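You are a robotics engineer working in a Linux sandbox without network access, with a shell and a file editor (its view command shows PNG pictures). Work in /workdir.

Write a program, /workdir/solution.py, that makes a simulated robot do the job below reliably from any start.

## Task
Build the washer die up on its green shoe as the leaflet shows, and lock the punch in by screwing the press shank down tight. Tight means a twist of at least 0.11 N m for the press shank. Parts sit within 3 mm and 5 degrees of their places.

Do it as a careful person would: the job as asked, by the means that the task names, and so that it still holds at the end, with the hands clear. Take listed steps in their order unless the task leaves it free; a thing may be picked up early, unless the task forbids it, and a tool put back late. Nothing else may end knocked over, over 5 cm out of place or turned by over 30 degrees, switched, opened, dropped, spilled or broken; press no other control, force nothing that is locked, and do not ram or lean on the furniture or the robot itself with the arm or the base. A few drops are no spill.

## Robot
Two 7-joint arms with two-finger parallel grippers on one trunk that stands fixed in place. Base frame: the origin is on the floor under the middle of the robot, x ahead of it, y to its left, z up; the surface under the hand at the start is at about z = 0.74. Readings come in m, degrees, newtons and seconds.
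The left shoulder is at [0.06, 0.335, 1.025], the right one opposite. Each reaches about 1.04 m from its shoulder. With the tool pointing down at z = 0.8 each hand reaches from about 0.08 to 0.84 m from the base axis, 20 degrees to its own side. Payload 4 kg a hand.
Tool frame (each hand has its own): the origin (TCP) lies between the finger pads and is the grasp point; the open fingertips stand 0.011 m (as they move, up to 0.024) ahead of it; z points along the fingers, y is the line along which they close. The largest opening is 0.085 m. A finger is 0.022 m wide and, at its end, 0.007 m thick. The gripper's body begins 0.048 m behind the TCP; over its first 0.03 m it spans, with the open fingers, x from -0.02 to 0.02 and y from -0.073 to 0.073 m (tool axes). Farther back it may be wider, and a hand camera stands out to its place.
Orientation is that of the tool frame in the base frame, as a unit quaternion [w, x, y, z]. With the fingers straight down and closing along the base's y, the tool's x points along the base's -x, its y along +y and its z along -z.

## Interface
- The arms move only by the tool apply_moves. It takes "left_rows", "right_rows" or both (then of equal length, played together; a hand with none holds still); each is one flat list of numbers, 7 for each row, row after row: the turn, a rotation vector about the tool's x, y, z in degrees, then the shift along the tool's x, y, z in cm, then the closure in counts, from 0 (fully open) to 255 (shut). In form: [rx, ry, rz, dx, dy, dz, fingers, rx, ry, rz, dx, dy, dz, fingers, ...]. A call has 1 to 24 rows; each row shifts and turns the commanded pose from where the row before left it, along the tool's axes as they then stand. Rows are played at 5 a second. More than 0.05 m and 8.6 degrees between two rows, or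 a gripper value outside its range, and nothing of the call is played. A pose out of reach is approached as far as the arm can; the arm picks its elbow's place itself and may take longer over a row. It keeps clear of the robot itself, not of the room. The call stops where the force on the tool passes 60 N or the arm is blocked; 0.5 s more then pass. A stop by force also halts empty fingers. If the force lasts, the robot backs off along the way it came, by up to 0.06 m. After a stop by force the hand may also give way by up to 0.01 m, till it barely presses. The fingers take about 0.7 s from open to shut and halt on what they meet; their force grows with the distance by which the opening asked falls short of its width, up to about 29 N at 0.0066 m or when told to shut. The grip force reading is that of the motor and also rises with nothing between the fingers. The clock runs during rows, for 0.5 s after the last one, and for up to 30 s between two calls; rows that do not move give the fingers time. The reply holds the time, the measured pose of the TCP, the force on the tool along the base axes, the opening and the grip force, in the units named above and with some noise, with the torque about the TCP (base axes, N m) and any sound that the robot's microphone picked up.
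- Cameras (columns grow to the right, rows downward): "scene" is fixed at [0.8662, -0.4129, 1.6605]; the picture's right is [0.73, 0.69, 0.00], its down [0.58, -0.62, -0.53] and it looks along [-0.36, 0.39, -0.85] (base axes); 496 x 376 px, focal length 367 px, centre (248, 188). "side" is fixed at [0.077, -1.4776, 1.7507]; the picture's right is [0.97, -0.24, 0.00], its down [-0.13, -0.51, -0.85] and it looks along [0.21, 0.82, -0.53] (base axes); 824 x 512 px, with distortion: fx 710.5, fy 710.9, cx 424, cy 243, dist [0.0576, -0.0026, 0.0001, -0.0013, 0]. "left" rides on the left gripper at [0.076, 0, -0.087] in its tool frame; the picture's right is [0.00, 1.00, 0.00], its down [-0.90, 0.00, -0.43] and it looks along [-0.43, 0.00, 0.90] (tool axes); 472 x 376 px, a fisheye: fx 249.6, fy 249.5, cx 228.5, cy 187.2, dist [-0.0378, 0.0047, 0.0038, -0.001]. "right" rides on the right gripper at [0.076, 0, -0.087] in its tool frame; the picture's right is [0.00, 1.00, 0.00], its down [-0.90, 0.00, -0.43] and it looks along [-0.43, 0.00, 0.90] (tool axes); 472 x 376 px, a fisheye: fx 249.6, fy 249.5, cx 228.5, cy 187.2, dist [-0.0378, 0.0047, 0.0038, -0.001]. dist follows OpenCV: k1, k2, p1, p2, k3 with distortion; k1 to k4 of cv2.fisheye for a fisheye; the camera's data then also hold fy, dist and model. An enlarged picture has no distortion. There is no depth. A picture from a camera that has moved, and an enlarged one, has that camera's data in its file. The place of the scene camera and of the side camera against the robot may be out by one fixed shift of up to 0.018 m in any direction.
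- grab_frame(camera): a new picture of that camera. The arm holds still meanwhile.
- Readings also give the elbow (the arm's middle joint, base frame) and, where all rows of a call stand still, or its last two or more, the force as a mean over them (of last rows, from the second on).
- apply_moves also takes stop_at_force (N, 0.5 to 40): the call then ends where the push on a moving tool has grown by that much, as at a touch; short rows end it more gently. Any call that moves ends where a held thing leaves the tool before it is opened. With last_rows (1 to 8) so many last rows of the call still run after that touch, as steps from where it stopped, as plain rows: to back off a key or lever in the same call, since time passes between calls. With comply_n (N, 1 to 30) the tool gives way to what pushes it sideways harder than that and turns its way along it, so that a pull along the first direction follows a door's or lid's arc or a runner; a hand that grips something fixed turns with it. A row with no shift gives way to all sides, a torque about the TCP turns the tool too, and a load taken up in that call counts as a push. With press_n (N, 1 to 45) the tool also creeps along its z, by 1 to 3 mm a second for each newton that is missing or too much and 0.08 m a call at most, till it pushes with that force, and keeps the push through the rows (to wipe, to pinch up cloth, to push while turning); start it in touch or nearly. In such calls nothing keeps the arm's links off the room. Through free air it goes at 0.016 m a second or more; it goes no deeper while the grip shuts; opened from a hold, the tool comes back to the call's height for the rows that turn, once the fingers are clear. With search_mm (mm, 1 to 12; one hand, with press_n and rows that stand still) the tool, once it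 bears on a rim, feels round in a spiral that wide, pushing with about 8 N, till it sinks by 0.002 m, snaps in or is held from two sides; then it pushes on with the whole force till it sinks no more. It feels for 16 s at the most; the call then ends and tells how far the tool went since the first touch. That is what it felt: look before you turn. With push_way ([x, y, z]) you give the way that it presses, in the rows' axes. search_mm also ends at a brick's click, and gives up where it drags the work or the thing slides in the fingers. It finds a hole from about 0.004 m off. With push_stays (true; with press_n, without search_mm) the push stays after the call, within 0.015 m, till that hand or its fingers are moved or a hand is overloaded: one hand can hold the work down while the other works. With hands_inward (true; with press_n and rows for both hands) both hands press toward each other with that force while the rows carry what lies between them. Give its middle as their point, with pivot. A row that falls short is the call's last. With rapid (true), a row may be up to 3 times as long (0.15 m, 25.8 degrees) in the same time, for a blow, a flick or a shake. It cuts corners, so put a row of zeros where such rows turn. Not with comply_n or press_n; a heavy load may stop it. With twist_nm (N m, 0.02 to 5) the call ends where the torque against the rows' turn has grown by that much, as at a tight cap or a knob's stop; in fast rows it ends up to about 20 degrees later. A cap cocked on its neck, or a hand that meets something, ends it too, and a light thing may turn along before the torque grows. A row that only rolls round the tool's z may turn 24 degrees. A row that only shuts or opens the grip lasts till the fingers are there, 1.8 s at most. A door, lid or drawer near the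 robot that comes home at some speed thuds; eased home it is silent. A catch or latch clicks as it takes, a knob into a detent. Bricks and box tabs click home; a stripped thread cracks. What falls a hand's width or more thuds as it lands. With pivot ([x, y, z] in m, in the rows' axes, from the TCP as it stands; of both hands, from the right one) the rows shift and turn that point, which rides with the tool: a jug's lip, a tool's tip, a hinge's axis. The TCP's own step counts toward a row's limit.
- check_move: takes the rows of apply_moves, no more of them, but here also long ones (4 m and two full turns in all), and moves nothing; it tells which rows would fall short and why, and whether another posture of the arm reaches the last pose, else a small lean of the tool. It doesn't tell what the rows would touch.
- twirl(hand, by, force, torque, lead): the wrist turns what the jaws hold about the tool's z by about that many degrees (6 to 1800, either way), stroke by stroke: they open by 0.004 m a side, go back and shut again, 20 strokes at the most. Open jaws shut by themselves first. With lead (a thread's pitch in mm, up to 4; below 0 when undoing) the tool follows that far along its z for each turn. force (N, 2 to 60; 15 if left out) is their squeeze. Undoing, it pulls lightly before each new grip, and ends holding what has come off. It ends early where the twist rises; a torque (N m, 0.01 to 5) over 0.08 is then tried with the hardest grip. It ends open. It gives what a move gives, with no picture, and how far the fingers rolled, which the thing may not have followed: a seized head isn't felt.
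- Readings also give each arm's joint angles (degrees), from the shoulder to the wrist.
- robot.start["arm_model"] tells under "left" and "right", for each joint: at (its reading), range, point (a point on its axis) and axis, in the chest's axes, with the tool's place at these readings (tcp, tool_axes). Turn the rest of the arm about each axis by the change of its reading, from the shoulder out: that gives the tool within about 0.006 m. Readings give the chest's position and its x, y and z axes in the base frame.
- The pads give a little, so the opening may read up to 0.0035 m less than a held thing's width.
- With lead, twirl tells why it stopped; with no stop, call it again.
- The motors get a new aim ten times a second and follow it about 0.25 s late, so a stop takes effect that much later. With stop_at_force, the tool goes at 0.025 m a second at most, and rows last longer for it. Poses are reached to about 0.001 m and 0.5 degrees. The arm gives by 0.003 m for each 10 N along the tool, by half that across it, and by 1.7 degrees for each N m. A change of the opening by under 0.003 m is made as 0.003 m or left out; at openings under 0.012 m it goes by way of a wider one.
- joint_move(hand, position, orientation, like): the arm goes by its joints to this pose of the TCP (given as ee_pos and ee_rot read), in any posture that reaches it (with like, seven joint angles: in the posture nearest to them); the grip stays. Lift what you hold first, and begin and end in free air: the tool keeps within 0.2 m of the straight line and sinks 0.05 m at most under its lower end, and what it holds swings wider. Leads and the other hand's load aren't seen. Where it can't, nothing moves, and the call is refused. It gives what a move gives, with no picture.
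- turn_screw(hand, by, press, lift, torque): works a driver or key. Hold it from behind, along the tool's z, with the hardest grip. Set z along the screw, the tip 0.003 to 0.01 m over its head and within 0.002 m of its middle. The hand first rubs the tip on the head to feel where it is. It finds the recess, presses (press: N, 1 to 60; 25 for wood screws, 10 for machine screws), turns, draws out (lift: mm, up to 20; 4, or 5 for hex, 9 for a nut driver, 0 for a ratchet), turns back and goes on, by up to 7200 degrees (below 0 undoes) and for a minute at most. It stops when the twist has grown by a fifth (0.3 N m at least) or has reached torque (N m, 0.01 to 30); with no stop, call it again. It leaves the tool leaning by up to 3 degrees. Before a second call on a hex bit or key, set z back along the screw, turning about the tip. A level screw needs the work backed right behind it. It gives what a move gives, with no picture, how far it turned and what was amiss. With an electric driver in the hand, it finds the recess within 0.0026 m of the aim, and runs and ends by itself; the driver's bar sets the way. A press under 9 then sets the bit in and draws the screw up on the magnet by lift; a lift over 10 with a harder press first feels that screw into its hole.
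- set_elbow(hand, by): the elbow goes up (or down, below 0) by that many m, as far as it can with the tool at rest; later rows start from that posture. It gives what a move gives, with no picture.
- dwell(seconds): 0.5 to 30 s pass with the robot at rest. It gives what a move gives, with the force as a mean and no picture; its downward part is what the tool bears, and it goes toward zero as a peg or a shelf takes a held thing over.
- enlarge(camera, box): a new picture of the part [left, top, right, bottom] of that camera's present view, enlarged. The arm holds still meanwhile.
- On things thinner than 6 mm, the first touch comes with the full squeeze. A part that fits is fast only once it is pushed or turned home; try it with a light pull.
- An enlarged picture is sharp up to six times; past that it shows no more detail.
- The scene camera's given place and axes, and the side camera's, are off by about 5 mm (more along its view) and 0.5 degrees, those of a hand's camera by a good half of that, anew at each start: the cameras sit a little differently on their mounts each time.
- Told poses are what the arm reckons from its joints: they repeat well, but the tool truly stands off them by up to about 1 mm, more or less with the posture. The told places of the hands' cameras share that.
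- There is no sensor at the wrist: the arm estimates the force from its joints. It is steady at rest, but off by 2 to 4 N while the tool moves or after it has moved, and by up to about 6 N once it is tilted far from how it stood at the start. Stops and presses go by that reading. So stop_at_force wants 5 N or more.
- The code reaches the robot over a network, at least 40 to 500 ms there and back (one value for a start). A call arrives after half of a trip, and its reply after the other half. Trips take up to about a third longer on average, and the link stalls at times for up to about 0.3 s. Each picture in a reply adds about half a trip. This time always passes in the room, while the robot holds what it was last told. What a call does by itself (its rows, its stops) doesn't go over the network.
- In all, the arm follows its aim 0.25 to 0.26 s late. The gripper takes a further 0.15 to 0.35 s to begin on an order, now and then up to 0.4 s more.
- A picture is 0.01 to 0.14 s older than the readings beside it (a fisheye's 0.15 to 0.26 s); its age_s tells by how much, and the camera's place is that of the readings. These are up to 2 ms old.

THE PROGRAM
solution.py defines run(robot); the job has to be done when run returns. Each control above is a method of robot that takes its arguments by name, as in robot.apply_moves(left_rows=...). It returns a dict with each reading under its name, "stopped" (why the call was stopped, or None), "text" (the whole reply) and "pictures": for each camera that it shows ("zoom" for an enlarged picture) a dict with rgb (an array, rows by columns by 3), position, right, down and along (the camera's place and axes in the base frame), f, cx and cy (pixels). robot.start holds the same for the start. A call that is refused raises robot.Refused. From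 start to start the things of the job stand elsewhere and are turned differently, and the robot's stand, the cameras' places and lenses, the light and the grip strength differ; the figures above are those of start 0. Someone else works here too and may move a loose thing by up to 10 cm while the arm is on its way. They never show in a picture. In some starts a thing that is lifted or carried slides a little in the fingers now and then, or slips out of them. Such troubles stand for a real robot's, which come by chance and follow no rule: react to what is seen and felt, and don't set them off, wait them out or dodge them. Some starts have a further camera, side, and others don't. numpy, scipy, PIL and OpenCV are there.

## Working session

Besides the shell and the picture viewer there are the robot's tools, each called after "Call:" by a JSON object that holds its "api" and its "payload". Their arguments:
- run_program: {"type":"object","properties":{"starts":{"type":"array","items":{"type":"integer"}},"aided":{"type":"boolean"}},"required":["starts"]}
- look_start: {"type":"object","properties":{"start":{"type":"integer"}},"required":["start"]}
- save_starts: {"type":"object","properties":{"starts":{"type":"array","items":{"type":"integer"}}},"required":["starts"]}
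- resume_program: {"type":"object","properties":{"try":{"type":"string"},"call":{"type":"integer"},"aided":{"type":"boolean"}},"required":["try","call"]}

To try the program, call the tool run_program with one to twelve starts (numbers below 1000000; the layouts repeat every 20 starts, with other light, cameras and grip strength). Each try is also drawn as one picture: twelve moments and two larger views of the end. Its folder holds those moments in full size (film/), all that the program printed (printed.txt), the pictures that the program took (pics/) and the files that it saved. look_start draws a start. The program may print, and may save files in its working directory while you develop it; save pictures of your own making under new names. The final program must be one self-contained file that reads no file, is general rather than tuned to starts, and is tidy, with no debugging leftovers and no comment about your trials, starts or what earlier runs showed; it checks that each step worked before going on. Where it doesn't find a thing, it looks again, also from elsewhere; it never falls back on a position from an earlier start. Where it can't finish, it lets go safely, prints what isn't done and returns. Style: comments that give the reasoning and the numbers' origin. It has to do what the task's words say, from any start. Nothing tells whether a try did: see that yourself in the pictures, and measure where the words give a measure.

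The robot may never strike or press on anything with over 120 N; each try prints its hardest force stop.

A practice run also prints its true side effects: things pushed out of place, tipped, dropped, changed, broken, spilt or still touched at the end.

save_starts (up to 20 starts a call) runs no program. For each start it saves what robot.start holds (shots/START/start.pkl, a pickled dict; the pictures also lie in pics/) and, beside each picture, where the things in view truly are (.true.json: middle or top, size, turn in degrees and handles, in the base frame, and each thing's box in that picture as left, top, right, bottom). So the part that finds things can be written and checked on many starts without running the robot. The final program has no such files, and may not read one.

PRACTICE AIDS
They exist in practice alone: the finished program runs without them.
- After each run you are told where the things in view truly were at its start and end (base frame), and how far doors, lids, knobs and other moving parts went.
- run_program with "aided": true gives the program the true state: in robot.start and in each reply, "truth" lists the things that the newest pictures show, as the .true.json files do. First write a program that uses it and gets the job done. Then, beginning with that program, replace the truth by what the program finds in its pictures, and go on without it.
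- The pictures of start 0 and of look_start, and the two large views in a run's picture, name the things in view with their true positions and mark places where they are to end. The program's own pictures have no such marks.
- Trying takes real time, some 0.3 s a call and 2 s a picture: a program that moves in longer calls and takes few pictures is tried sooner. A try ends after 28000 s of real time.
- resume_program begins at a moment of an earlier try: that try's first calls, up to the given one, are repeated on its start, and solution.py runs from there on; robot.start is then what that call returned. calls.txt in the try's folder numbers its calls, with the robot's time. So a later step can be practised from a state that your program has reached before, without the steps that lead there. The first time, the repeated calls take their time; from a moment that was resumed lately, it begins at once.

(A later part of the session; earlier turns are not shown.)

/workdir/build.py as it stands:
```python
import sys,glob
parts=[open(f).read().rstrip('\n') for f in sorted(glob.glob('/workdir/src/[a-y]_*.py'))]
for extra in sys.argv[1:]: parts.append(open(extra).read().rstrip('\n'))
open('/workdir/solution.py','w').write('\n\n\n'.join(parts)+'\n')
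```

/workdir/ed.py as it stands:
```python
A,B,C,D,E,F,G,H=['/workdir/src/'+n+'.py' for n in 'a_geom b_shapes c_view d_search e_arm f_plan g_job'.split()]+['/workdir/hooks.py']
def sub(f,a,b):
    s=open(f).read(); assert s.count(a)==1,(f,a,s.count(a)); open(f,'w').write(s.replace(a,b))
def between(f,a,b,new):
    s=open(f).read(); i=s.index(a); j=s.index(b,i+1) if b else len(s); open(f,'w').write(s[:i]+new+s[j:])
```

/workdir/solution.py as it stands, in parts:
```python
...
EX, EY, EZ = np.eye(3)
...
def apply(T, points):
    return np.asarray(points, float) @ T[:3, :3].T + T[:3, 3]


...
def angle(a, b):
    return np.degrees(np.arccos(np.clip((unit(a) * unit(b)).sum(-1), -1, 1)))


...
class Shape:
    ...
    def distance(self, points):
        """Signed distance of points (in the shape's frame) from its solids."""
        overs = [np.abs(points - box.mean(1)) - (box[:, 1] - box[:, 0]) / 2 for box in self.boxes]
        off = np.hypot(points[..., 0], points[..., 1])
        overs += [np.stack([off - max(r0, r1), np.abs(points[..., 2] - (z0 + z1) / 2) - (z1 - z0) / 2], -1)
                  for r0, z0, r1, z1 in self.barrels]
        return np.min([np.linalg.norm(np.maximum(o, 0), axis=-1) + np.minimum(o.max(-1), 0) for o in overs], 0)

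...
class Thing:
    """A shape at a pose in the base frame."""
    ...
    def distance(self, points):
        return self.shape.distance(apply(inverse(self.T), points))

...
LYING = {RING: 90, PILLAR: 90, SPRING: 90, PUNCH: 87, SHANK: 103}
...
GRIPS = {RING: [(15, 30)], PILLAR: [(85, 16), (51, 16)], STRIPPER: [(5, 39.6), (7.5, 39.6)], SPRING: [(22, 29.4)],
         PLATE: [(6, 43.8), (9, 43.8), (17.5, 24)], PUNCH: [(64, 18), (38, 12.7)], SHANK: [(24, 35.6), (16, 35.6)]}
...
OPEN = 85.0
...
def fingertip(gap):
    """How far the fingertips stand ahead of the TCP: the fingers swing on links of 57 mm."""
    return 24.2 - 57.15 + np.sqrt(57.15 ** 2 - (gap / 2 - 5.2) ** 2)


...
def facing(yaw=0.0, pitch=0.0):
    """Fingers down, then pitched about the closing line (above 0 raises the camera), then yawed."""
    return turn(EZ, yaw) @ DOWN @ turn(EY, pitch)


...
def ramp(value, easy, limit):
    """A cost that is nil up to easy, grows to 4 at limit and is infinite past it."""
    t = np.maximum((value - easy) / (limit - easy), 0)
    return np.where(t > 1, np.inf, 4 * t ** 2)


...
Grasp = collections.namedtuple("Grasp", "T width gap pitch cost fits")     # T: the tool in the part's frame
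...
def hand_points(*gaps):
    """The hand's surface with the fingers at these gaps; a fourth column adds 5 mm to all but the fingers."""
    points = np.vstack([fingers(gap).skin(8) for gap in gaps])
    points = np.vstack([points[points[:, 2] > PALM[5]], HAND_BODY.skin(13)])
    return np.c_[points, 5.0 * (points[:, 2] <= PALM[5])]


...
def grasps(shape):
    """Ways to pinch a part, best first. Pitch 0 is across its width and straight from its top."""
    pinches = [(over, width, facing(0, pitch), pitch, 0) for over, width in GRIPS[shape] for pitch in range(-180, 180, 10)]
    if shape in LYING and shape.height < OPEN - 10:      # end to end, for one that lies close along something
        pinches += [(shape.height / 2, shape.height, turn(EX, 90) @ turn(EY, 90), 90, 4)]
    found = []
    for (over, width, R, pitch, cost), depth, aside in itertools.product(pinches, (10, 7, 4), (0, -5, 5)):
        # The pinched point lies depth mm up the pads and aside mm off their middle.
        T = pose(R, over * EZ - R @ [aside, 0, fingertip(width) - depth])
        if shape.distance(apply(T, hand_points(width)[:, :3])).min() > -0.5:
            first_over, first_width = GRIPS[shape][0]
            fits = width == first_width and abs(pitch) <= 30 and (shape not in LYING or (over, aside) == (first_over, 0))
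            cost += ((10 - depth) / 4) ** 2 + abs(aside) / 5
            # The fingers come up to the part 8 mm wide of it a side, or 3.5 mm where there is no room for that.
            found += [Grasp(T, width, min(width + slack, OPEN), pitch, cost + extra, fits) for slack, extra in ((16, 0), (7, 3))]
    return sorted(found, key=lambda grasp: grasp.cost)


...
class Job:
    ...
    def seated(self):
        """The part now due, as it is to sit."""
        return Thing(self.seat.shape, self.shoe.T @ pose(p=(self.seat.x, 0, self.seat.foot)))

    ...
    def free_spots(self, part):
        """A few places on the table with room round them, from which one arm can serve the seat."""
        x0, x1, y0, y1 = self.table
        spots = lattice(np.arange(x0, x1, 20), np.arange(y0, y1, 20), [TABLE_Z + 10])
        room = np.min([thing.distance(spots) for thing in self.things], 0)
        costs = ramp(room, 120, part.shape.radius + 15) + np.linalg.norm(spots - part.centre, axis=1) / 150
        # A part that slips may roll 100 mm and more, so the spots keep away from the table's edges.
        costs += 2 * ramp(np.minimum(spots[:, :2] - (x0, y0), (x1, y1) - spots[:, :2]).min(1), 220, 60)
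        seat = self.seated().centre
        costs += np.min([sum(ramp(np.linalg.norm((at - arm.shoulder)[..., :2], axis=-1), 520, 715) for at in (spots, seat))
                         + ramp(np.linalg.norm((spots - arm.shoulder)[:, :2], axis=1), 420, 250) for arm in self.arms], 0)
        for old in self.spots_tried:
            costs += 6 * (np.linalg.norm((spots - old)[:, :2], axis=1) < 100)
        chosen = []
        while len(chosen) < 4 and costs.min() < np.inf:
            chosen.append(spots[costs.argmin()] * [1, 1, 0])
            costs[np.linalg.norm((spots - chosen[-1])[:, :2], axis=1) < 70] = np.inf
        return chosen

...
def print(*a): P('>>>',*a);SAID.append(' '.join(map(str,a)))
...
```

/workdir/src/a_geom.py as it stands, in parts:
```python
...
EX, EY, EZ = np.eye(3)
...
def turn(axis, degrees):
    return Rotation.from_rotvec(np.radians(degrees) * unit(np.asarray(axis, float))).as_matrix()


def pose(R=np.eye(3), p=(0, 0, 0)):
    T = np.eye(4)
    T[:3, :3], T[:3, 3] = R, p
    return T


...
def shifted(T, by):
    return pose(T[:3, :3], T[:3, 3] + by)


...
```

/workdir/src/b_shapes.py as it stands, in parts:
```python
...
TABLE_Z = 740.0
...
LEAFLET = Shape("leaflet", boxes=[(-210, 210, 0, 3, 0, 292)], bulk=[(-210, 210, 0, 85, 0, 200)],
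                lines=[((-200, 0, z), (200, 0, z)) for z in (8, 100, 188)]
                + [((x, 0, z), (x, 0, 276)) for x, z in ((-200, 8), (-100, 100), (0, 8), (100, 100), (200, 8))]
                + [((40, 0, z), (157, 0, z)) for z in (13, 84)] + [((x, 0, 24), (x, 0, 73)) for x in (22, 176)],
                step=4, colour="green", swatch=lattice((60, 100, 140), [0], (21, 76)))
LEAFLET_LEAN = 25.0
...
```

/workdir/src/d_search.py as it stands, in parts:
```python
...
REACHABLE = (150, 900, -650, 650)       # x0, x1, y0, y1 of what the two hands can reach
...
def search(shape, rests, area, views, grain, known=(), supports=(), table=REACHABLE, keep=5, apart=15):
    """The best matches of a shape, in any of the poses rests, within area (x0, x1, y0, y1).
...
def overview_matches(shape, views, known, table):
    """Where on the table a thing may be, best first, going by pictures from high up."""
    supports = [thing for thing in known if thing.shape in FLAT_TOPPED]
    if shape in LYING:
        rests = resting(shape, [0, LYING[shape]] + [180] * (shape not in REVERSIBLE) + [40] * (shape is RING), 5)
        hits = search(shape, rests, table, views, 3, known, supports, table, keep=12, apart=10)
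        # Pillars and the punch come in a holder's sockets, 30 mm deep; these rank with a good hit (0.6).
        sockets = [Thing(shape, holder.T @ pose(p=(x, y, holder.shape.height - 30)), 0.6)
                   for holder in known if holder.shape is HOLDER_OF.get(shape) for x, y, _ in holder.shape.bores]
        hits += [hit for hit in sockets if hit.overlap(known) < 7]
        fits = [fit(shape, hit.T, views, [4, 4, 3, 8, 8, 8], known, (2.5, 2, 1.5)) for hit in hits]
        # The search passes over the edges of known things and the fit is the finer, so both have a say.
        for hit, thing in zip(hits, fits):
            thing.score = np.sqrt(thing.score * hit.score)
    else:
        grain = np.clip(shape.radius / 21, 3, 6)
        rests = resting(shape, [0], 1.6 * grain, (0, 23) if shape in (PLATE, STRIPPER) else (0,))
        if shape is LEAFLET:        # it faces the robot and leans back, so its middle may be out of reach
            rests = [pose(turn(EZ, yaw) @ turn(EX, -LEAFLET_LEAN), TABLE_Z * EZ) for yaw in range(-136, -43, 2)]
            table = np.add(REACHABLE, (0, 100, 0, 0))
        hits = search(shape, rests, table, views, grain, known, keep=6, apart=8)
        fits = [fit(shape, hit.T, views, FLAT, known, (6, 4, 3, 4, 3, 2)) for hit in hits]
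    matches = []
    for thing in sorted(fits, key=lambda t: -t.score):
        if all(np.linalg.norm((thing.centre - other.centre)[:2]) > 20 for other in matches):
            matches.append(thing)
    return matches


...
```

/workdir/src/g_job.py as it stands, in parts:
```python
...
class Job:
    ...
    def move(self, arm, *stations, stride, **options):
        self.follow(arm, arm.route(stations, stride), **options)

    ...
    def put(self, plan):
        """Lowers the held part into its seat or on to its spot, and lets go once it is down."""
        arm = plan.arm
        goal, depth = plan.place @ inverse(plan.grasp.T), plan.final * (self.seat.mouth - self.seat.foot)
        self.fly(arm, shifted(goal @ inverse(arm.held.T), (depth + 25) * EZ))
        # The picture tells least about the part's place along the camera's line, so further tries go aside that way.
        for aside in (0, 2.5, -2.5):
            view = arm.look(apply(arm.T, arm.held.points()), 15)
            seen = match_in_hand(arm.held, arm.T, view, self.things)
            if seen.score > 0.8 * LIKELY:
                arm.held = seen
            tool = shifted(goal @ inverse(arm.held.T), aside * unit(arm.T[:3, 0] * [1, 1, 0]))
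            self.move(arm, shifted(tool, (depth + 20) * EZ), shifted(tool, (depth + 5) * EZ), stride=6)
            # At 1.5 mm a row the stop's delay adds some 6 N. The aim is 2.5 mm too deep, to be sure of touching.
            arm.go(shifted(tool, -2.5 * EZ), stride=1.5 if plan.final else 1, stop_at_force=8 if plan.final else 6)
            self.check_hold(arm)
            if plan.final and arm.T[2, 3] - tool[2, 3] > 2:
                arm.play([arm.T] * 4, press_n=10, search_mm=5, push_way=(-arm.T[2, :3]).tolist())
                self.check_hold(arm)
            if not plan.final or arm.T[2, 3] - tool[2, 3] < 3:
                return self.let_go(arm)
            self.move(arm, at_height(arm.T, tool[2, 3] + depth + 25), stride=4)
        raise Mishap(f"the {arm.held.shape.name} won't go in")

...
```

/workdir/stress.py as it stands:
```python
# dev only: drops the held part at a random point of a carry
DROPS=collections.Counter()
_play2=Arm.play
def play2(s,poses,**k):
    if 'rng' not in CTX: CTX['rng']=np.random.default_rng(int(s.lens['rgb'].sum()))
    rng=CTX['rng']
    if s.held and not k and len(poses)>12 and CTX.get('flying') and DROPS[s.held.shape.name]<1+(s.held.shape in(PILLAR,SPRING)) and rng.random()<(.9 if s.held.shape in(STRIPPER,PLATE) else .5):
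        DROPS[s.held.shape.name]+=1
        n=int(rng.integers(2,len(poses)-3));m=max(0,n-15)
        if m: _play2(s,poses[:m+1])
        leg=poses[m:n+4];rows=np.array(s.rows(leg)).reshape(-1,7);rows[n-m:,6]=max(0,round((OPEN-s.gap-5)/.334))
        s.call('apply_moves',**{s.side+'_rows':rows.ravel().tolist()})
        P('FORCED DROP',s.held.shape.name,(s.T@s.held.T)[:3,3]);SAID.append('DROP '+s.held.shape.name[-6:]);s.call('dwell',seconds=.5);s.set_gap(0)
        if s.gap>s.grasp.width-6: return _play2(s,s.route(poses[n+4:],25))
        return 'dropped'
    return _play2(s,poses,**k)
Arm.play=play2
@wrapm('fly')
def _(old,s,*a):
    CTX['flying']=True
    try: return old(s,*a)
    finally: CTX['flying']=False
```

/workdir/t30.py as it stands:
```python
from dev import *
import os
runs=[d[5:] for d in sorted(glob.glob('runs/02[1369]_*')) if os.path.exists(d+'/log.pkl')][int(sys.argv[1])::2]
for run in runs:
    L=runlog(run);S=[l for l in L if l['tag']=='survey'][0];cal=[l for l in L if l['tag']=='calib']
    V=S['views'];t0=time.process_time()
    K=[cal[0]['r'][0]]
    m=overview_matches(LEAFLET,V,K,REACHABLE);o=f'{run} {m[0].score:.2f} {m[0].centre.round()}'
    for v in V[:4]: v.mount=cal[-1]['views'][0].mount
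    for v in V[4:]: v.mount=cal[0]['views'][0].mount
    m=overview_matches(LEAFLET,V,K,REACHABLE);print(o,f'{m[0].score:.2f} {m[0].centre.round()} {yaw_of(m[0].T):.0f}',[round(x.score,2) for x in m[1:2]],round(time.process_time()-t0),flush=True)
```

```bash
cd /workdir && python3 - <<'E'
from ed import *
sub(D,'''        if shape is LEAFLET:        # it faces the robot and leans back, so its middle may be out of reach
            rests = [pose(turn(EZ, yaw) @ turn(EX, -LEAFLET_LEAN), TABLE_Z * EZ) for yaw in range(-136, -43, 2)]
            table = np.add(REACHABLE, (0, 100, 0, 0))
        hits = search(shape, rests, table, views, grain, known, keep=6, apart=8)
''','''        in_sight = np.add(REACHABLE, (0, 150, 0, 0))
        if shape is LEAFLET:        # it faces the robot and leans back, so its middle may be out of reach
            rests = [pose(turn(EZ, yaw) @ turn(EX, -LEAFLET_LEAN), TABLE_Z * EZ) for yaw in range(-136, -43, 2)]
            table = in_sight
        hits = search(shape, rests, table, views, grain, known, table=in_sight, keep=6, apart=8)
''')
E
(OMP_NUM_THREADS=1 python3 t30.py 0 > v/t29_0.txt 2>&1 &  OMP_NUM_THREADS=1 python3 t30.py 1 > v/t29_1.txt 2>&1; wait); cat v/t29_?.txt | sort
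```

```text
021_start12 0.54 [799. 288. 874.] 0.57 [796. 288. 871.] -92 [] 6
021_start13 0.46 [728. 125. 870.] 0.47 [724. 124. 874.] -89 [] 5
021_start14 0.43 [764.  44. 873.] 0.56 [766.  45. 872.] -97 [] 4
021_start15 0.55 [827. 175. 869.] 0.62 [828. 169. 873.] -73 [] 4
021_start16 0.58 [846. 116. 871.] 0.64 [843. 116. 872.] -83 [] 5
021_start17 0.57 [894. 274. 871.] 0.61 [894. 274. 872.] -100 [] 7
021_start18 0.49 [730. 280. 872.] 0.55 [729. 281. 875.] -101 [] 5
021_start19 0.56 [828. 243. 867.] 0.62 [828. 239. 872.] -96 [] 4
023_start40 0.44 [808. 114. 872.] 0.47 [808. 118. 873.] -85 [] 4
023_start41 0.46 [910. 272. 874.] 0.58 [908. 274. 872.] -90 [] 6
023_start42 0.47 [866.  24. 869.] 0.57 [863.  23. 872.] -92 [] 3
023_start43 0.42 [683. 153. 875.] 0.41 [687. 156. 871.] -89 [] 5
023_start44 0.55 [832. 175. 869.] 0.59 [832. 174. 872.] -91 [] 5
023_start45 0.48 [730. 279. 875.] 0.49 [733. 279. 873.] -95 [] 5
026_start46 0.60 [862. 284. 872.] 0.61 [860. 284. 872.] -91 [] 6
026_start47 0.46 [723. 317. 870.] 0.47 [719. 317. 875.] -104 [] 6
026_start48 0.53 [731. 349. 870.] 0.53 [734. 348. 875.] -84 [] 7
026_start49 0.40 [742. 146. 870.] 0.47 [742. 141. 872.] -94 [] 4
026_start50 0.45 [741. 296. 874.] 0.51 [742. 294. 873.] -89 [] 6
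026_start51 0.44 [720. 173. 875.] 0.47 [720. 173. 874.] -76 [] 5
029_start46 0.59 [861. 284. 872.] 0.62 [859. 284. 873.] -91 [] 6
029_start48 0.51 [732. 349. 871.] 0.55 [736. 348. 876.] -84 [] 7
029_start54 0.39 [765.  41. 872.] 0.53 [767.  45. 872.] -96 [] 4
029_start55 0.53 [830. 170. 874.] 0.63 [831. 170. 871.] -73 [] 4
029_start56 0.56 [847. 117. 872.] 0.59 [843. 116. 872.] -83 [] 4
029_start57 0.60 [900. 276. 871.] 0.64 [894. 274. 872.] -100 [] 7
029_start58 0.48 [729. 281. 872.] 0.49 [728. 280. 873.] -100 [] 6
029_start59 0.56 [830. 238. 871.] 0.61 [831. 239. 873.] -96 [] 4
029_start60 0.53 [807. 121. 872.] 0.56 [810. 118. 872.] -85 [] 4
029_start61 0.48 [907. 276. 872.] 0.52 [906. 273. 872.] -89 [] 6
029_start62 0.52 [865.  20. 873.] 0.62 [863.  24. 871.] -92 [] 4
029_start63 0.40 [688. 157. 874.] 0.44 [688. 154. 870.] -88 [] 5
```

```bash
cd /workdir && python3 - <<'E'
from ed import *
sub(G,'''            self.move(arm, shifted(tool, (depth + 20) * EZ), shifted(tool, (depth + 5) * EZ), stride=6)
''','''            self.move(arm, shifted(tool, (depth + 20) * EZ), stride=6)
            self.move(arm, shifted(tool, (depth + 5) * EZ), stride=5, stop_at_force=15)
''')
E
head -3 src/a_geom.py; awk 'length>120 {print FILENAME":"FNR": "length": "$0}' src/*.py
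```

```text
import collections
import contextlib
import functools
src/c_view.py:101: 122:     spread = np.r_[sigma, (1e-6,) * 6 if mount_sigma is None else mount_sigma] * np.tile([1, 1, 1] + [np.pi / 180] * 3, 2)
src/d_search.py:265: 121:         guesses = guesses + [Thing(shape, thing.T @ pose(turn(EY, 180), shape.boxes[0, 2, 1] * EZ)) for thing in guesses]
src/f_plan.py:42: 123:     pinches = [(over, width, facing(0, pitch), pitch, 0) for over, width in GRIPS[shape] for pitch in range(-180, 180, 10)]
src/f_plan.py:51: 121:             fits = width == first_width and abs(pitch) <= 30 and (shape not in LYING or (over, aside) == (first_over, 0))
src/f_plan.py:54: 129:             found += [Grasp(T, width, min(width + slack, OPEN), pitch, cost + extra, fits) for slack, extra in ((16, 0), (7, 3))]
src/f_plan.py:124: 124:             pulls.append((far / 40 + 2 * ramp(max(room, 0), 50, 0) + sum(4 * (angle(way, old) < 50) for old in tried), way))
src/g_job.py:80: 121:         up, down = (np.linspace(end, z, int(np.ceil((z - end) / 25)) + 1)[:-1] for end, z in zip(ends, heights[[0, -1]]))
src/g_job.py:224: 123:         costs += np.min([sum(ramp(np.linalg.norm((at - arm.shoulder)[..., :2], axis=-1), 520, 715) for at in (spots, seat))
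src/g_job.py:225: 122:                          + ramp(np.linalg.norm((spots - arm.shoulder)[:, :2], axis=1), 420, 250) for arm in self.arms], 0)
```

```bash
cd /workdir && python3 - <<'E'
from ed import *
s=open(A).read()
open(A,'w').write('''"""Builds the washer die up on its shoe and screws the press shank down tight.

The hand cameras survey the table. Each thing is found by laying a model of its outline on the pictures'
edges, first roughly from high up, then closely from two sides. The shoe serves to calibrate both cameras.

The parts go in in the leaflet's order. For each, the planner picks the arm and the pinch with the most room;
a part that can't go straight to its seat is first stood up on a free spot, or drawn into the open. A look at
the part in the fingers corrects the aim, and a touch ends the way down. The next step begins only when the
part has been seen in its seat; one that has slipped or has been moved is looked for and taken again.

Lengths are in mm and angles in degrees. A pose is a 4 x 4 matrix, in the base frame unless noted otherwise.
"""

'''+s)
sub(C,'''    spread = np.r_[sigma, (1e-6,) * 6 if mount_sigma is None else mount_sigma] * np.tile([1, 1, 1] + [np.pi / 180] * 3, 2)
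''','''    spread = np.r_[sigma, mount_sigma or [1e-6] * 6] * np.tile([1, 1, 1] + [np.pi / 180] * 3, 2)
''')
sub(D,'''        guesses = guesses + [Thing(shape, thing.T @ pose(turn(EY, 180), shape.boxes[0, 2, 1] * EZ)) for thing in guesses]
''','''        flip = pose(turn(EY, 180), shape.boxes[0, 2, 1] * EZ)
        guesses = guesses + [Thing(shape, thing.T @ flip) for thing in guesses]
''')
between(F,'    pinches = [(over','    return sorted(found','''    pinches = [(over, width, facing(0, pitch), pitch, 0)
               for over, width in GRIPS[shape] for pitch in range(-180, 180, 10)]
    if shape in LYING and shape.height < OPEN - 10:      # end to end, for one that lies close along something
        pinches += [(shape.height / 2, shape.height, turn(EX, 90) @ turn(EY, 90), 90, 4)]
    found, (first_over, first_width) = [], GRIPS[shape][0]
    for (over, width, R, pitch, cost), depth, aside in itertools.product(pinches, (10, 7, 4), (0, -5, 5)):
        # The pinched point lies depth mm up the pads and aside mm off their middle.
        T = pose(R, over * EZ - R @ [aside, 0, fingertip(width) - depth])
        if shape.distance(apply(T, hand_points(width)[:, :3])).min() > -0.5:
            # A part goes into its seat only under a fairly upright hand; a round one also has to be held squarely.
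            square = shape not in LYING or (over, aside) == (first_over, 0)
            fits = width == first_width and abs(pitch) <= 30 and square
            cost += ((10 - depth) / 4) ** 2 + abs(aside) / 5
            # The fingers come up to the part 8 mm wide of it a side, or 3.5 mm where there is no room for that.
            found += [Grasp(T, width, min(width + slack, OPEN), pitch, cost + extra, fits)
                      for slack, extra in ((16, 0), (7, 3))]
''')
sub(F,'''            pulls.append((far / 40 + 2 * ramp(max(room, 0), 50, 0) + sum(4 * (angle(way, old) < 50) for old in tried), way))
''','''            repeats = sum(angle(way, old) < 50 for old in tried)
            pulls.append((far / 40 + 2 * ramp(max(room, 0), 50, 0) + 4 * repeats, way))
''')
sub(G,'''        up, down = (np.linspace(end, z, int(np.ceil((z - end) / 25)) + 1)[:-1] for end, z in zip(ends, heights[[0, -1]]))
''','''        up, down = (np.linspace(end, z, int(np.ceil((z - end) / 25)), endpoint=False)
                    for end, z in zip(ends, heights[[0, -1]]))
''')
between(G,'        seat = self.seated().centre\n','        for old in self.spots_tried','''        reaches = []
        for arm in self.arms:
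            to_spots, to_seat = (np.linalg.norm((at - arm.shoulder)[..., :2], axis=-1)
                                 for at in (spots, self.seated().centre))
            reaches.append(ramp(to_spots, 520, 715) + ramp(to_spots, 420, 250) + ramp(to_seat, 520, 715))
        costs += np.min(reaches, 0)
''')
E
awk 'length>120 {print FILENAME":"FNR": "length": "$0}' src/*.py; python3 build.py; python3 -c "
import numpy as np
print(np.linspace(5,5,0,endpoint=False),np.linspace(0,50,2,endpoint=False))"; python3 -m py_compile solution.py && wc solution.py
```

```text
[] [ 0. 25.]
 1582 11279 84419 solution.py
```

```bash
cd /workdir && python3 build.py hooks.py stress.py
```

```text
(no output)
```

Call:
{"api": "run_program", "payload": {"starts": [49,64,65,66,67,68], "aided": true}}

```text
start 49: the program ran to its end; ended at 2038 s after 804 calls; force stops 0; side effects: die pillar on the floor; picture: runs/030_start49/film.png
truly, at the start (base frame, m): guide pillar middle [0.514, 0.315, 0.801], turned -83.0 degrees; die spring middle [0.619, 0.015, 0.756], turned 155.0 degrees; guide pillar middle [0.525, 0.228, 0.801], turned -83.0 degrees; die spring middle [0.384, -0.044, 0.756], turned -80.0 degrees; die ring middle [0.45, 0.178, 0.75], turned -179.0 degrees; stripper plate middle [0.314, -0.195, 0.768], turned -91.0 degrees; punch plate middle [0.386, -0.195, 0.774], turned -91.0 degrees; piercing punch middle [0.598, -0.154, 0.774], turned 175.0 degrees; press shank middle [0.631, -0.27, 0.758], turned -46.0 degrees; pillar holder middle [0.454, 0.263, 0.76], turned -83.0 degrees; plate holder middle [0.386, -0.195, 0.762], turned -91.0 degrees; washer die leaflet middle [0.773, 0.141, 0.873], turned -94.0 degrees
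truly, at the end (base frame, m): guide pillar middle [0.465, 0.089, 0.767], turned 149.0 degrees; die spring middle [0.619, 0.015, 0.756], turned 155.0 degrees; guide pillar middle [0.205, 0.263, 0.008], turned 82.0 degrees; die spring middle [0.384, -0.044, 0.756], turned -80.0 degrees; die ring middle [0.475, 0.0, 0.767], turned -153.0 degrees; stripper plate middle [0.314, -0.195, 0.768], turned -91.0 degrees; punch plate middle [0.386, -0.195, 0.774], turned -91.0 degrees; piercing punch middle [0.598, -0.154, 0.774], turned 175.0 degrees; press shank middle [0.631, -0.27, 0.758], turned -46.0 degrees; pillar holder middle [0.454, 0.263, 0.76], turned -83.0 degrees; plate holder middle [0.386, -0.195, 0.762], turned -91.0 degrees
DROP pillar | slip. | DROP pillar | slip. | Stopped, as the guide pillar can't be found. Parts not fitted: guide pillar, guide pillar, stripper plate, die spring, die spring, punch plate, piercing punch, press shank. The press shank is not known to be tight. | END t=2038 cpu=724

start 64: the program ran to its end; ended at 1703 s after 807 calls; force stops 0; side effects: none; picture: runs/030_start64/film.png
truly, at the start (base frame, m): guide pillar middle [0.494, 0.229, 0.801], turned -82.0 degrees; die spring middle [0.686, 0.215, 0.756], turned 115.0 degrees; guide pillar middle [0.507, 0.142, 0.801], turned -82.0 degrees; die spring middle [0.644, -0.026, 0.756], turned -73.0 degrees; die ring middle [0.343, 0.083, 0.75], turned 159.0 degrees; stripper plate middle [0.45, -0.244, 0.768], turned -85.0 degrees; punch plate middle [0.522, -0.238, 0.774], turned -85.0 degrees; piercing punch middle [0.639, -0.102, 0.774], turned -101.0 degrees; press shank middle [0.659, -0.264, 0.765], turned 13.0 degrees; plate holder middle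 [0.522, -0.238, 0.762], turned -85.0 degrees; pillar holder middle [0.435, 0.176, 0.76], turned -82.0 degrees
truly, at the end (base frame, m): guide pillar middle [0.525, -0.047, 0.796], turned 136.0 degrees; die spring middle [0.525, -0.047, 0.803], turned 120.0 degrees; guide pillar middle [0.525, 0.046, 0.796], turned -158.0 degrees; die spring middle [0.525, 0.047, 0.803], turned -95.0 degrees; die ring middle [0.525, 0.0, 0.767], turned -126.0 degrees; stripper plate middle [0.525, 0.0, 0.782], turned -90.0 degrees; punch plate middle [0.525, -0.017, 0.839], turned -91.0 degrees; piercing punch middle [0.639, -0.102, 0.774], turned -101.0 degrees; press shank middle [0.659, -0.264, 0.765], turned 13.0 degrees; plate holder middle [0.522, -0.239, 0.762], turned -85.0 degrees; pillar holder middle [0.435, 0.176, 0.76], turned -82.0 degrees
DROP pillar | slip. | DROP  plate | slip. | drag stripper plate | the fingers shut to 0 mm on a part 29 mm wide. | DROP spring | slip. | DROP spring | slip. | slip. | DROP  plate | slip. | Stopped, as the punch plate can't be found. Parts not fitted: punch plate, piercing punch, press shank. The press shank is not known to be tight. | END t=1703 cpu=334

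start 65: the program ran to its end; ended at 2474 s after 1123 calls; force stops 0; side effects: none; picture: runs/030_start65/film.png
truly, at the start (base frame, m): guide pillar middle [0.563, 0.227, 0.801], turned -98.0 degrees; die spring middle [0.278, 0.252, 0.756], turned 53.0 degrees; guide pillar middle [0.55, 0.139, 0.801], turned -98.0 degrees; die spring middle [0.541, -0.044, 0.756], turned -16.0 degrees; die ring middle [0.53, 0.305, 0.75], turned -8.0 degrees; stripper plate middle [0.301, -0.244, 0.768], turned -84.0 degrees; punch plate middle [0.372, -0.236, 0.774], turned -84.0 degrees; piercing punch middle [0.599, -0.25, 0.774], turned -115.0 degrees; press shank middle [0.542, -0.381, 0.758], turned -64.0 degrees; plate holder middle [0.372, -0.236, 0.762], turned -84.0 degrees; pillar holder middle [0.491, 0.193, 0.76], turned -98.0 degrees; washer die leaflet middle [0.763, 0.278, 0.873], turned -95.0 degrees
truly, at the end (base frame, m): guide pillar middle [0.425, 0.046, 0.796], turned -135.0 degrees; die spring middle [0.425, 0.045, 0.803], turned 132.0 degrees; guide pillar middle [0.425, -0.046, 0.796], turned 68.0 degrees; die spring middle [0.425, -0.046, 0.803], turned -34.0 degrees; die ring middle [0.425, 0.0, 0.767], turned 115.0 degrees; stripper plate middle [0.425, 0.0, 0.782], turned -89.0 degrees; punch plate middle [0.425, -0.001, 0.83], turned -90.0 degrees; piercing punch middle [0.425, 0.0, 0.818], turned -172.0 degrees; press shank middle [0.425, -0.001, 0.856], turned -76.0 degrees; plate holder middle [0.372, -0.236, 0.762], turned -84.0 degrees; pillar holder middle [0.492, 0.194, 0.76], turned -98.0 degrees; washer die leaflet middle [0.763, 0.278, 0.873], turned -95.0 degrees
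DROP pillar | slip. | drag guide pillar | DROP pillar | slip. | DROP  plate | slip. | DROP spring | slip. | DROP  plate | slip. | DROP  punch | slip. | DROP  shank | slip. | DONE. | END t=2474 cpu=568

start 66: the program ran to its end; ended at 2517 s after 1190 calls; force stops 0; side effects: none; picture: runs/030_start66/film.png
truly, at the start (base frame, m): guide pillar middle [0.554, 0.36, 0.801], turned -84.0 degrees; die spring middle [0.675, 0.075, 0.756], turned -79.0 degrees; guide pillar middle [0.563, 0.272, 0.801], turned -84.0 degrees; die spring middle [0.63, -0.044, 0.756], turned -56.0 degrees; die ring middle [0.643, 0.4, 0.75], turned -137.0 degrees; stripper plate middle [0.484, -0.228, 0.768], turned -84.0 degrees; punch plate middle [0.556, -0.22, 0.774], turned -84.0 degrees; piercing punch middle [0.685, -0.086, 0.774], turned -46.0 degrees; press shank middle [0.688, -0.356, 0.758], turned 179.0 degrees; plate holder middle [0.556, -0.22, 0.762], turned -84.0 degrees; pillar holder middle [0.493, 0.31, 0.76], turned -84.0 degrees
truly, at the end (base frame, m): guide pillar middle [0.576, 0.096, 0.796], turned -90.0 degrees; die spring middle [0.574, 0.004, 0.803], turned 165.0 degrees; guide pillar middle [0.574, 0.004, 0.796], turned -68.0 degrees; die spring middle [0.576, 0.096, 0.803], turned 147.0 degrees; die ring middle [0.575, 0.05, 0.767], turned -92.0 degrees; stripper plate middle [0.575, 0.05, 0.782], turned -91.0 degrees; punch plate middle [0.575, 0.05, 0.83], turned 87.0 degrees; piercing punch middle [0.575, 0.05, 0.818], turned -9.0 degrees; press shank middle [0.575, 0.05, 0.856], turned -54.0 degrees; pillar holder middle [0.492, 0.309, 0.76], turned -84.0 degrees; plate holder middle [0.556, -0.22, 0.762],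 turned -84.0 degrees
the fingers shut to 0 mm on a part 30 mm wide. | slip. | DROP e ring | slip. | DROP pillar | slip. | DROP pillar | slip. | slip. | DROP  plate | slip. | DROP spring | slip. | slip. | DROP spring | slip. | DROP  plate | slip. | slip. | DROP  shank | slip. | DONE. | END t=2517 cpu=471

start 67: the program ran to its end; ended at 1302 s after 695 calls; force stops 0; side effects: die spring on the floor; picture: runs/030_start67/film.png
truly, at the start (base frame, m): guide pillar middle [0.525, 0.265, 0.801], turned -83.0 degrees; die spring middle [0.486, 0.343, 0.756], turned -12.0 degrees; guide pillar middle [0.536, 0.178, 0.801], turned -83.0 degrees; die spring middle [0.27, 0.272, 0.756], turned -124.0 degrees; die ring middle [0.36, -0.002, 0.75], turned -62.0 degrees; stripper plate middle [0.278, -0.225, 0.768], turned -88.0 degrees; punch plate middle [0.35, -0.222, 0.774], turned -88.0 degrees; piercing punch middle [0.698, -0.16, 0.774], turned -13.0 degrees; press shank middle [0.462, -0.354, 0.758], turned -166.0 degrees; pillar holder middle [0.465, 0.213, 0.76], turned -83.0 degrees; plate holder middle [0.35, -0.222, 0.762], turned -88.0 degrees; washer die leaflet middle [0.749, 0.313, 0.873], turned -104.0 degrees
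truly, at the end (base frame, m): guide pillar middle [0.425, 0.046, 0.796], turned -89.0 degrees; die spring middle [0.425, -0.046, 0.803], turned -110.0 degrees; guide pillar middle [0.425, -0.046, 0.796], turned 150.0 degrees; die spring middle [0.2, -0.158, 0.016], turned 58.0 degrees; die ring middle [0.425, 0.0, 0.767], turned -125.0 degrees; stripper plate middle [0.425, 0.0, 0.782], turned -90.0 degrees; punch plate middle [0.35, -0.223, 0.774], turned -88.0 degrees; piercing punch middle [0.698, -0.16, 0.774], turned -13.0 degrees; press shank middle [0.462, -0.354, 0.758], turned -166.0 degrees; pillar holder middle [0.465, 0.213, 0.76], turned -82.0 degrees; washer die leaflet middle [0.749, 0.313, 0.873], turned -104.0 degrees; plate holder middle [0.35, -0.222, 0.762], turned -88.0 degrees
DROP pillar | slip. | DROP pillar | slip. | the guide pillar is no longer where it was. | slip. | DROP  plate | slip. | DROP spring | slip. | DROP spring | slip. | Stopped, as the die spring can't be found. Parts not fitted: die spring, punch plate, piercing punch, press shank. The press shank is not known to be tight. | END t=1302 cpu=347

start 68: the program ran to its end; ended at 1784 s after 803 calls; force stops 0; side effects: none; picture: runs/030_start68/film.png
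truly, at the start (base frame, m): guide pillar middle [0.478, 0.382, 0.801], turned -76.0 degrees; die spring middle [0.39, 0.073, 0.756], turned 119.0 degrees; guide pillar middle [0.499, 0.297, 0.801], turned -76.0 degrees; die spring middle [0.359, 0.128, 0.756], turned 13.0 degrees; die ring middle [0.424, 0.189, 0.75], turned 66.0 degrees; stripper plate middle [0.373, -0.278, 0.768], turned -55.0 degrees; punch plate middle [0.432, -0.237, 0.774], turned -55.0 degrees; piercing punch middle [0.498, -0.089, 0.774], turned -39.0 degrees; press shank middle [0.609, -0.252, 0.758], turned 112.0 degrees; plate holder middle [0.432, -0.237, 0.762], turned -55.0 degrees; pillar holder middle [0.424, 0.324, 0.76], turned -76.0 degrees; washer die leaflet middle [0.77, 0.352, 0.873], turned -84.0 degrees
truly, at the end (base frame, m): guide pillar middle [0.475, 0.096, 0.796], turned -180.0 degrees; die spring middle [0.474, 0.004, 0.803], turned 71.0 degrees; guide pillar middle [0.475, 0.004, 0.796], turned -112.0 degrees; die spring middle [0.475, 0.096, 0.803], turned 60.0 degrees; die ring middle [0.475, 0.05, 0.767], turned 78.0 degrees; stripper plate middle [0.475, 0.05, 0.782], turned -90.0 degrees; punch plate middle [0.475, 0.049, 0.83], turned -91.0 degrees; piercing punch middle [0.475, 0.049, 0.818], turned -20.0 degrees; press shank middle [0.475, 0.049, 0.856], turned 29.0 degrees; pillar holder middle [0.424, 0.324, 0.76], turned -76.0 degrees; plate holder middle [0.433, -0.237, 0.762], turned -55.0 degrees; washer die leaflet middle [0.77, 0.352, 0.873], turned -84.0 degrees
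DROP pillar | slip. | DROP pillar | slip. | DROP  plate | slip. | drag stripper plate | DROP  plate | slip. | DROP  punch | slip. | DONE. | END t=1784 cpu=439
```

```bash
cd /workdir; grep -n -A28 "FORCED DROP punch plate" runs/030_start64/log.txt | cut -c1-230; echo; grep -n -A60 "FORCED DROP" runs/030_start49/log.txt | cut -c1-220 | head -70
```

```text
137:[1402.6] FORCED DROP punch plate [526.4   0.3 874.9]
138-[1405.4] >>> Trying again: the part slipped out of the fingers.
139-[1412.9]   close(2) punch plate at [526.3  -0.8 806.7] tilt 177.9 score 0.23 err [  1.3  16.2 -32.3] true tilt 42 from [525.8   0.5 830. ] 17s
140-[1440.6]   close(4) punch plate at [526.3  -0.9 806.7] tilt 177.4 score 0.22 err [  1.3  16.1 -32.3] true tilt 42 from [526.3  -0.8 806.7] 24s
141-[1477.0]   close(4) punch plate at [526.1  -2.1 798.1] tilt 177.2 score 0.20 err [  1.1  14.9 -40.9] true tilt 42 from [526.3  -0.9 806.7] 31s
142-[1477.0] SURVEY
143-[1555.2]  overview punch plate: 1s
144-[1555.2]  overview punch plate: 1s
145-[1555.2]  overview punch plate: 1s
146-[1555.2] SURVEY
147-[1601.5]  overview punch plate: 1s
148-[1601.5]  overview punch plate: 1s
149-[1601.5]  overview punch plate: 1s
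150-[1601.5] SURVEY
151-[1649.9]  overview punch plate: 1s
152-[1649.9]  overview punch plate: 1s
153-[1649.9]  overview punch plate: 1s
154-[1649.9] SURVEY
155-[1696.2]  overview punch plate: 1s
156-[1696.2]  overview punch plate: 1s
157-[1696.2]  overview punch plate: 1s
158-[1696.2] >>> Stopped, as the punch plate can't be found. Parts not fitted: punch plate, piercing punch, press shank. The press shank is not known to be tight.
159-[1703.3] >>> END t=1703 cpu=334

39:[ 449.7] FORCED DROP guide pillar [498.   71.2 805.1]
40-[ 452.4] >>> Trying again: the part slipped out of the fingers.
41-[ 467.3]   close(2) guide pillar at [482.5 100.2 776.8] tilt 52.4 score 0.25 err [ -31.5 -214.8  -24.2] true tilt 0 from [497.6  70.8 791. ] 7s
42-[ 482.9]   close(4) guide pillar at [482.4  99.8 776.3] tilt 52.6 score 0.09 err [ -31.6 -215.2  -24.7] true tilt 0 from [482.5 100.2 776.8] 11s
43-[ 482.9] SURVEY
44-[ 543.2]  overview guide pillar: [525. 226. 800.] 0.34 [348. 240. 747.] 0.22 [ 288. -149.  805.] 0.22 5s
45-[ 561.7]   close(2) guide pillar at [521.3 227.1 801. ] tilt 1.7 score 0.14 err [  7.3 -87.9  -0. ] true tilt 0 from [524.7 226.1 800. ] 9s
46-[ 581.2]   close(2) guide pillar at [378.4 234.8 763.8] tilt 91.5 score 0.20 err [-135.6  -80.2  -37.2] true tilt 0 from [347.8 240.4 746.6] 10s
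47-[ 603.2]   close(4) guide pillar at [374.5 234.5 760.4] tilt 90.7 score 0.10 err [-139.5  -80.5  -40.6] true tilt 0 from [378.4 234.8 763.8] 17s
48-[ 644.4]   close(2) guide pillar at [ 263.  -128.2  749.5] tilt 90.8 score 0.30 err [-251.  -443.2  -51.5] true tilt 0 from [ 288.1 -148.5  805.2] 9s
49-[ 663.9]   close(4) guide pillar at [ 263.  -121.1  749.1] tilt 91.4 score 0.15 err [-251.  -436.1  -51.9] true tilt 0 from [ 263.  -128.2  749.5] 16s
50-[ 663.9]  overview guide pillar: [525. 226. 800.] 0.34 [348. 240. 747.] 0.22 [ 288. -149.  805.] 0.22 5s
51-[ 694.1] PLAN guide pillar left final=True pitch 0 w 16 cost 0.0 pick [515.  314.8 848.9] lean 0 [476.  51.  44.] place [476.  -46.5 844.1] lean 0 [580.  60.  27.] 0s
52-[ 701.2]   hover d [ 0.4  0.5 -0.1] guide pillar at [515.1 314.9 800.7] tilt 0.3 score 0.59 err [ 1.1 -0.1 -0.3] true tilt 0
53-[ 709.5]   picked gap 15.5 joints [-30.  40. -52.  97.  36.  60.  38.]
54:[ 714.0] FORCED DROP guide pillar [479.7  -7.9 804.7]
55-[ 716.7] >>> Trying again: the part slipped out of the fingers.
56-[ 724.4]   close(2) guide pillar at [470.2  11.3 812.5] tilt 30.3 score 0.14 err [  5.2 -77.7  45.5] true tilt 114 from [479.4  -7.8 791. ] 6s
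57-[ 724.4] SURVEY
58-[ 774.4]  overview guide pillar: [515. 315. 803.] 0.36 [526. 226. 801.] 0.27 [362. 265. 747.] 0.25 4s
59-[ 792.0]   close(2) guide pillar at [485.6 277.9 760.6] tilt 91.8 score 0.20 err [ 20.6 188.9  -6.4] true tilt 114 from [515.3 314.7 802.9] 8s
60-[ 809.5]   close(4) guide pillar at [504.9 241.8 784.4] tilt 89.8 score 0.23 err [ 39.9 152.8  17.4] true tilt 114 from [485.6 277.9 760.6] 16s
61-[ 841.8]   close(4) guide pillar at [525.7 248.3 822.3] tilt 37.3 score 0.27 err [ 60.7 159.3  55.3] true tilt 114 from [504.9 241.8 784.4] 18s
62-[ 867.9]   close(2) guide pillar at [496.3 253.1 796.7] tilt 37.8 score 0.10 err [ 31.3 164.1  29.7] true tilt 114 from [526.  226.  801.3] 6s
63-[ 887.0]   close(2) guide pillar at [367.4 266.8 761. ] tilt 90.6 score 0.20 err [-97.6 177.8  -6. ] true tilt 114 from [361.8 264.6 747. ] 8s
64-[ 906.2]   close(4) guide pillar at [367.3 267.  761.4] tilt 90.6 score 0.10 err [-97.7 178.   -5.6] true tilt 114 from [367.4 266.8 761. ] 14s
65-[ 906.2]  overview guide pillar: [515. 315. 803.] 0.36 [526. 226. 801.] 0.27 [362. 265. 747.] 0.25 4s
66-[ 906.2] SURVEY
67-[ 971.3]  overview guide pillar: [514. 313. 802.] 0.31 [526. 226. 799.] 0.31 [ 289. -223.  761.] 0.26 4s
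68-[ 988.9]   close(2) guide pillar at [485.6 278.4 761.2] tilt 92.1 score 0.20 err [ 20.6 189.4  -5.8] true tilt 114 from [514.3 313.4 802.2] 9s
69-[1008.0]   close(4) guide pillar at [481.8 279.6 762. ] tilt 91.6 score 0.26 err [ 16.8 190.6  -5. ] true tilt 114 from [485.6 278.4 761.2] 15s
70-[1040.5]   close(4) guide pillar at [485.1 278.7 759.8] tilt 90.6 score 0.20 err [ 20.1 189.7  -7.2] true tilt 114 from [481.8 279.6 762. ] 12s
71-[1062.0]   close(2) guide pillar at [517.9 269.  789.2] tilt 90.9 score 0.12 err [ 52.9 180.   22.2] true tilt 114 from [525.9 225.5 799.3] 8s
72-[1088.7]   close(2) guide pillar at [ 260.2 -186.3  773.9] tilt 89.7 score 0.34 err [-204.8 -275.3    6.9] true tilt 114 from [ 288.6 -222.9  760.7] 8s
73-[1107.8]   close(4) guide pillar at [ 274.  -217.8  779. ] tilt 90.3 score 0.13 err [-191.  -306.8   12. ] true tilt 114 from [ 260.2 -186.3  773.9] 14s
74-[1107.8]  overview guide pillar: [514. 313. 802.] 0.31 [526. 226. 799.] 0.31 [ 289. -223.  761.] 0.26 5s
75-[1107.8] SURVEY
76-[1172.9]  overview guide pillar: [525. 226. 800.] 0.35 [515. 313. 800.] 0.31 [ 287. -220.  763.] 0.26 5s
77-[1191.1]   close(2) guide pillar at [513.  254.8 786.4] tilt 90.1 score 0.15 err [ 48.  165.8  19.4] true tilt 114 from [525.1 225.9 800.1] 7s
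78-[1207.2]   close(2) guide pillar at [527.4 273.8 789.6] tilt 90.8 score 0.18 err [ 62.4 184.8  22.6] true tilt 114 from [515.  313.3 799.9] 9s
79-[1233.0]   close(2) guide pillar at [ 287.3 -203.8  760.4] tilt 90.2 score 0.37 err [-177.7 -292.8   -6.6] true tilt 114 from [ 287.2 -219.7  762.8] 8s
80-[1265.6]   close(4) guide pillar at [ 274.6 -199.7  750.3] tilt 89.4 score 0.26 err [-190.4 -288.7  -16.7] true tilt 114 from [ 287.3 -203.8  760.4] 14s
81-[1290.2]   close(4) guide pillar at [ 274.1 -199.9  753.3] tilt 90.1 score 0.30 err [-190.9 -288.9  -13.7] true tilt 114 from [ 274.6 -199.7  750.3] 16s
82-[1315.2]   close(2) guide pillar at [ 263.3 -147.1  750.9] tilt 90.9 score 0.31 err [-201.7 -236.1  -16.1] true tilt 114 from [ 287.3 -166.8  804.3] 9s
83-[1334.7]   close(4) guide pillar at [ 282.6 -146.2  778.1] tilt 89.6 score 0.14 err [-182.4 -235.2   11.1] true tilt 114 from [ 263.3 -147.1  750.9] 18s
84-[1334.7]  overview guide pillar: [525. 226. 800.] 0.35 [258. 169. 747.] 0.33 [ 318. -550.  748.] 0.32 7s
85-[1380.6]   close(2) guide pillar at [269.6 185.4 762.5] tilt 72.9 score 0.20 err [-195.4   96.4   -4.5] true tilt 114 from [257.7 168.9 747.4] 7s
86-[1398.0]   close(4) guide pillar at [264.7 188.5 755.1] tilt 87.6 score 0.14 err [-200.3   99.5  -11.9] true tilt 114 from [269.6 185.4 762.5] 14s
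87-[1427.5]   close(2) guide pillar at [ 325.7 -553.7  747.6] tilt 89.7 score 0.31 err [-139.3 -642.7  -19.4] true tilt 114 from [ 318.4 -549.7  748.2] 7s
88-[1456.5]   close(4) guide pillar at [ 309.9 -562.3  757.8] tilt 81.0 score 0.11 err [-155.1 -651.3   -9.2] true tilt 114 from [ 325.7 -553.7  747.6] 12s
89-[1479.2]   close(2) guide pillar at [ 423.6 -571.7  747.5] tilt 90.1 score 0.29 err [ -41.4 -660.7  -19.5] true tilt 114 from [ 446.9 -572.   748.2] 6s
90-[1507.8]   close(4) guide pillar at [ 445.7 -555.   746.7] tilt 89.9 score 0.09 err [ -19.3 -644.   -20.3] true tilt 114 from [ 423.6 -571.7  747.5] 12s
91-[1507.8] SURVEY
92-[1559.8]  overview guide pillar: [515. 315. 804.] 0.31 [526. 226. 800.] 0.26 [477. 286. 762.] 0.25 4s
93-[1576.8]   close(2) guide pillar at [530.8 276.9 785. ] tilt 89.1 score 0.26 err [ 65.8 187.9  18. ] true tilt 114 from [514.9 314.5 803.6] 10s
94-[1599.4]   close(4) guide pillar at [530.8 277.  785.1] tilt 89.1 score 0.11 err [ 65.8 188.   18.1] true tilt 114 from [530.8 276.9 785. ] 15s
95-[1624.6]   close(2) guide pillar at [511.7 253.8 786.3] tilt 90.0 score 0.19 err [ 46.7 164.8  19.3] true tilt 114 from [525.9 226.4 800. ] 8s
96-[1642.9]   close(4) guide pillar at [512.9 254.1 786.9] tilt 87.4 score 0.17 err [ 47.9 165.1  19.9] true tilt 114 from [511.7 253.8 786.3] 17s
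97-[1672.7]   close(2) guide pillar at [481.4 282.  766.2] tilt 89.4 score 0.29 err [ 16.4 193.   -0.8] true tilt 114 from [477.4 285.5 762.1] 10s
98-[1696.0]   close(4) guide pillar at [481.3 282.9 767.1] tilt 89.0 score 0.21 err [ 16.3 193.9   0.1] true tilt 114 from [481.4 282.  766.2] 14s
99-[1720.6]   close(4) guide pillar at [480.8 283.1 766.6] tilt 89.0 score 0.19 err [ 15.8 194.1  -0.4] true tilt 114 from [481.3 282.9 767.1] 13s
100-[1741.8]   close(2) guide pillar at [326.1 328.2 796.6] tilt 40.9 score 0.07 err [-138.9  239.2   29.6] true tilt 114 from [358.  329.5 790.8] 6s
101-[1741.8]  overview guide pillar: [ 372. -570.  748.] 0.35 [ 342. -570.  748.] 0.35 [ 630. -570.  748.] 0.33 5s
102-[1767.7]   close(2) guide pillar at [ 346.6 -554.5  747.7] tilt 89.9 score 0.29 err [-118.4 -643.5  -19.3] true tilt 114 from [ 371.9 -570.3  748.4] 6s
103-[1795.8]   close(4) guide pillar at [ 346.6 -554.7  747.1] tilt 90.6 score 0.16 err [-118.4 -643.7  -19.9] true tilt 114 from [ 346.6 -554.5  747.7] 12s
104-[1824.6]   close(2) guide pillar at [ 327.7 -554.5  747.8] tilt 89.9 score 0.31 err [-137.3 -643.5  -19.2] true tilt 114 from [ 342.4 -570.3  748.4] 6s
105-[1879.7]   close(4) guide pillar at [ 326.8 -555.1  746.2] tilt 89.9 score 0.15 err [-138.2 -644.1  -20.8] true tilt 114 from [ 327.7 -554.5  747.8] 12s
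106-[1919.1]   close(2) guide pillar at [ 630.4 -571.6  748.4] tilt 89.7 score 0.29 err [ 165.4 -660.6  -18.6] true tilt 114 from [ 629.8 -570.2  748.1] 6s
107-[1936.1]   close(4) guide pillar at [ 659.5 -569.6  747.9] tilt 90.0 score 0.09 err [ 194.5 -658.6  -19.1] true tilt 114 from [ 630.4 -571.6  748.4] 11s
108-[1966.3]   close(2) guide pillar at [ 613.8 -554.3  746.5] tilt 89.9 score 0.29 err [ 148.8 -643.3  -20.5] true tilt 114 from [ 608.8 -570.2  748.2] 6s
```

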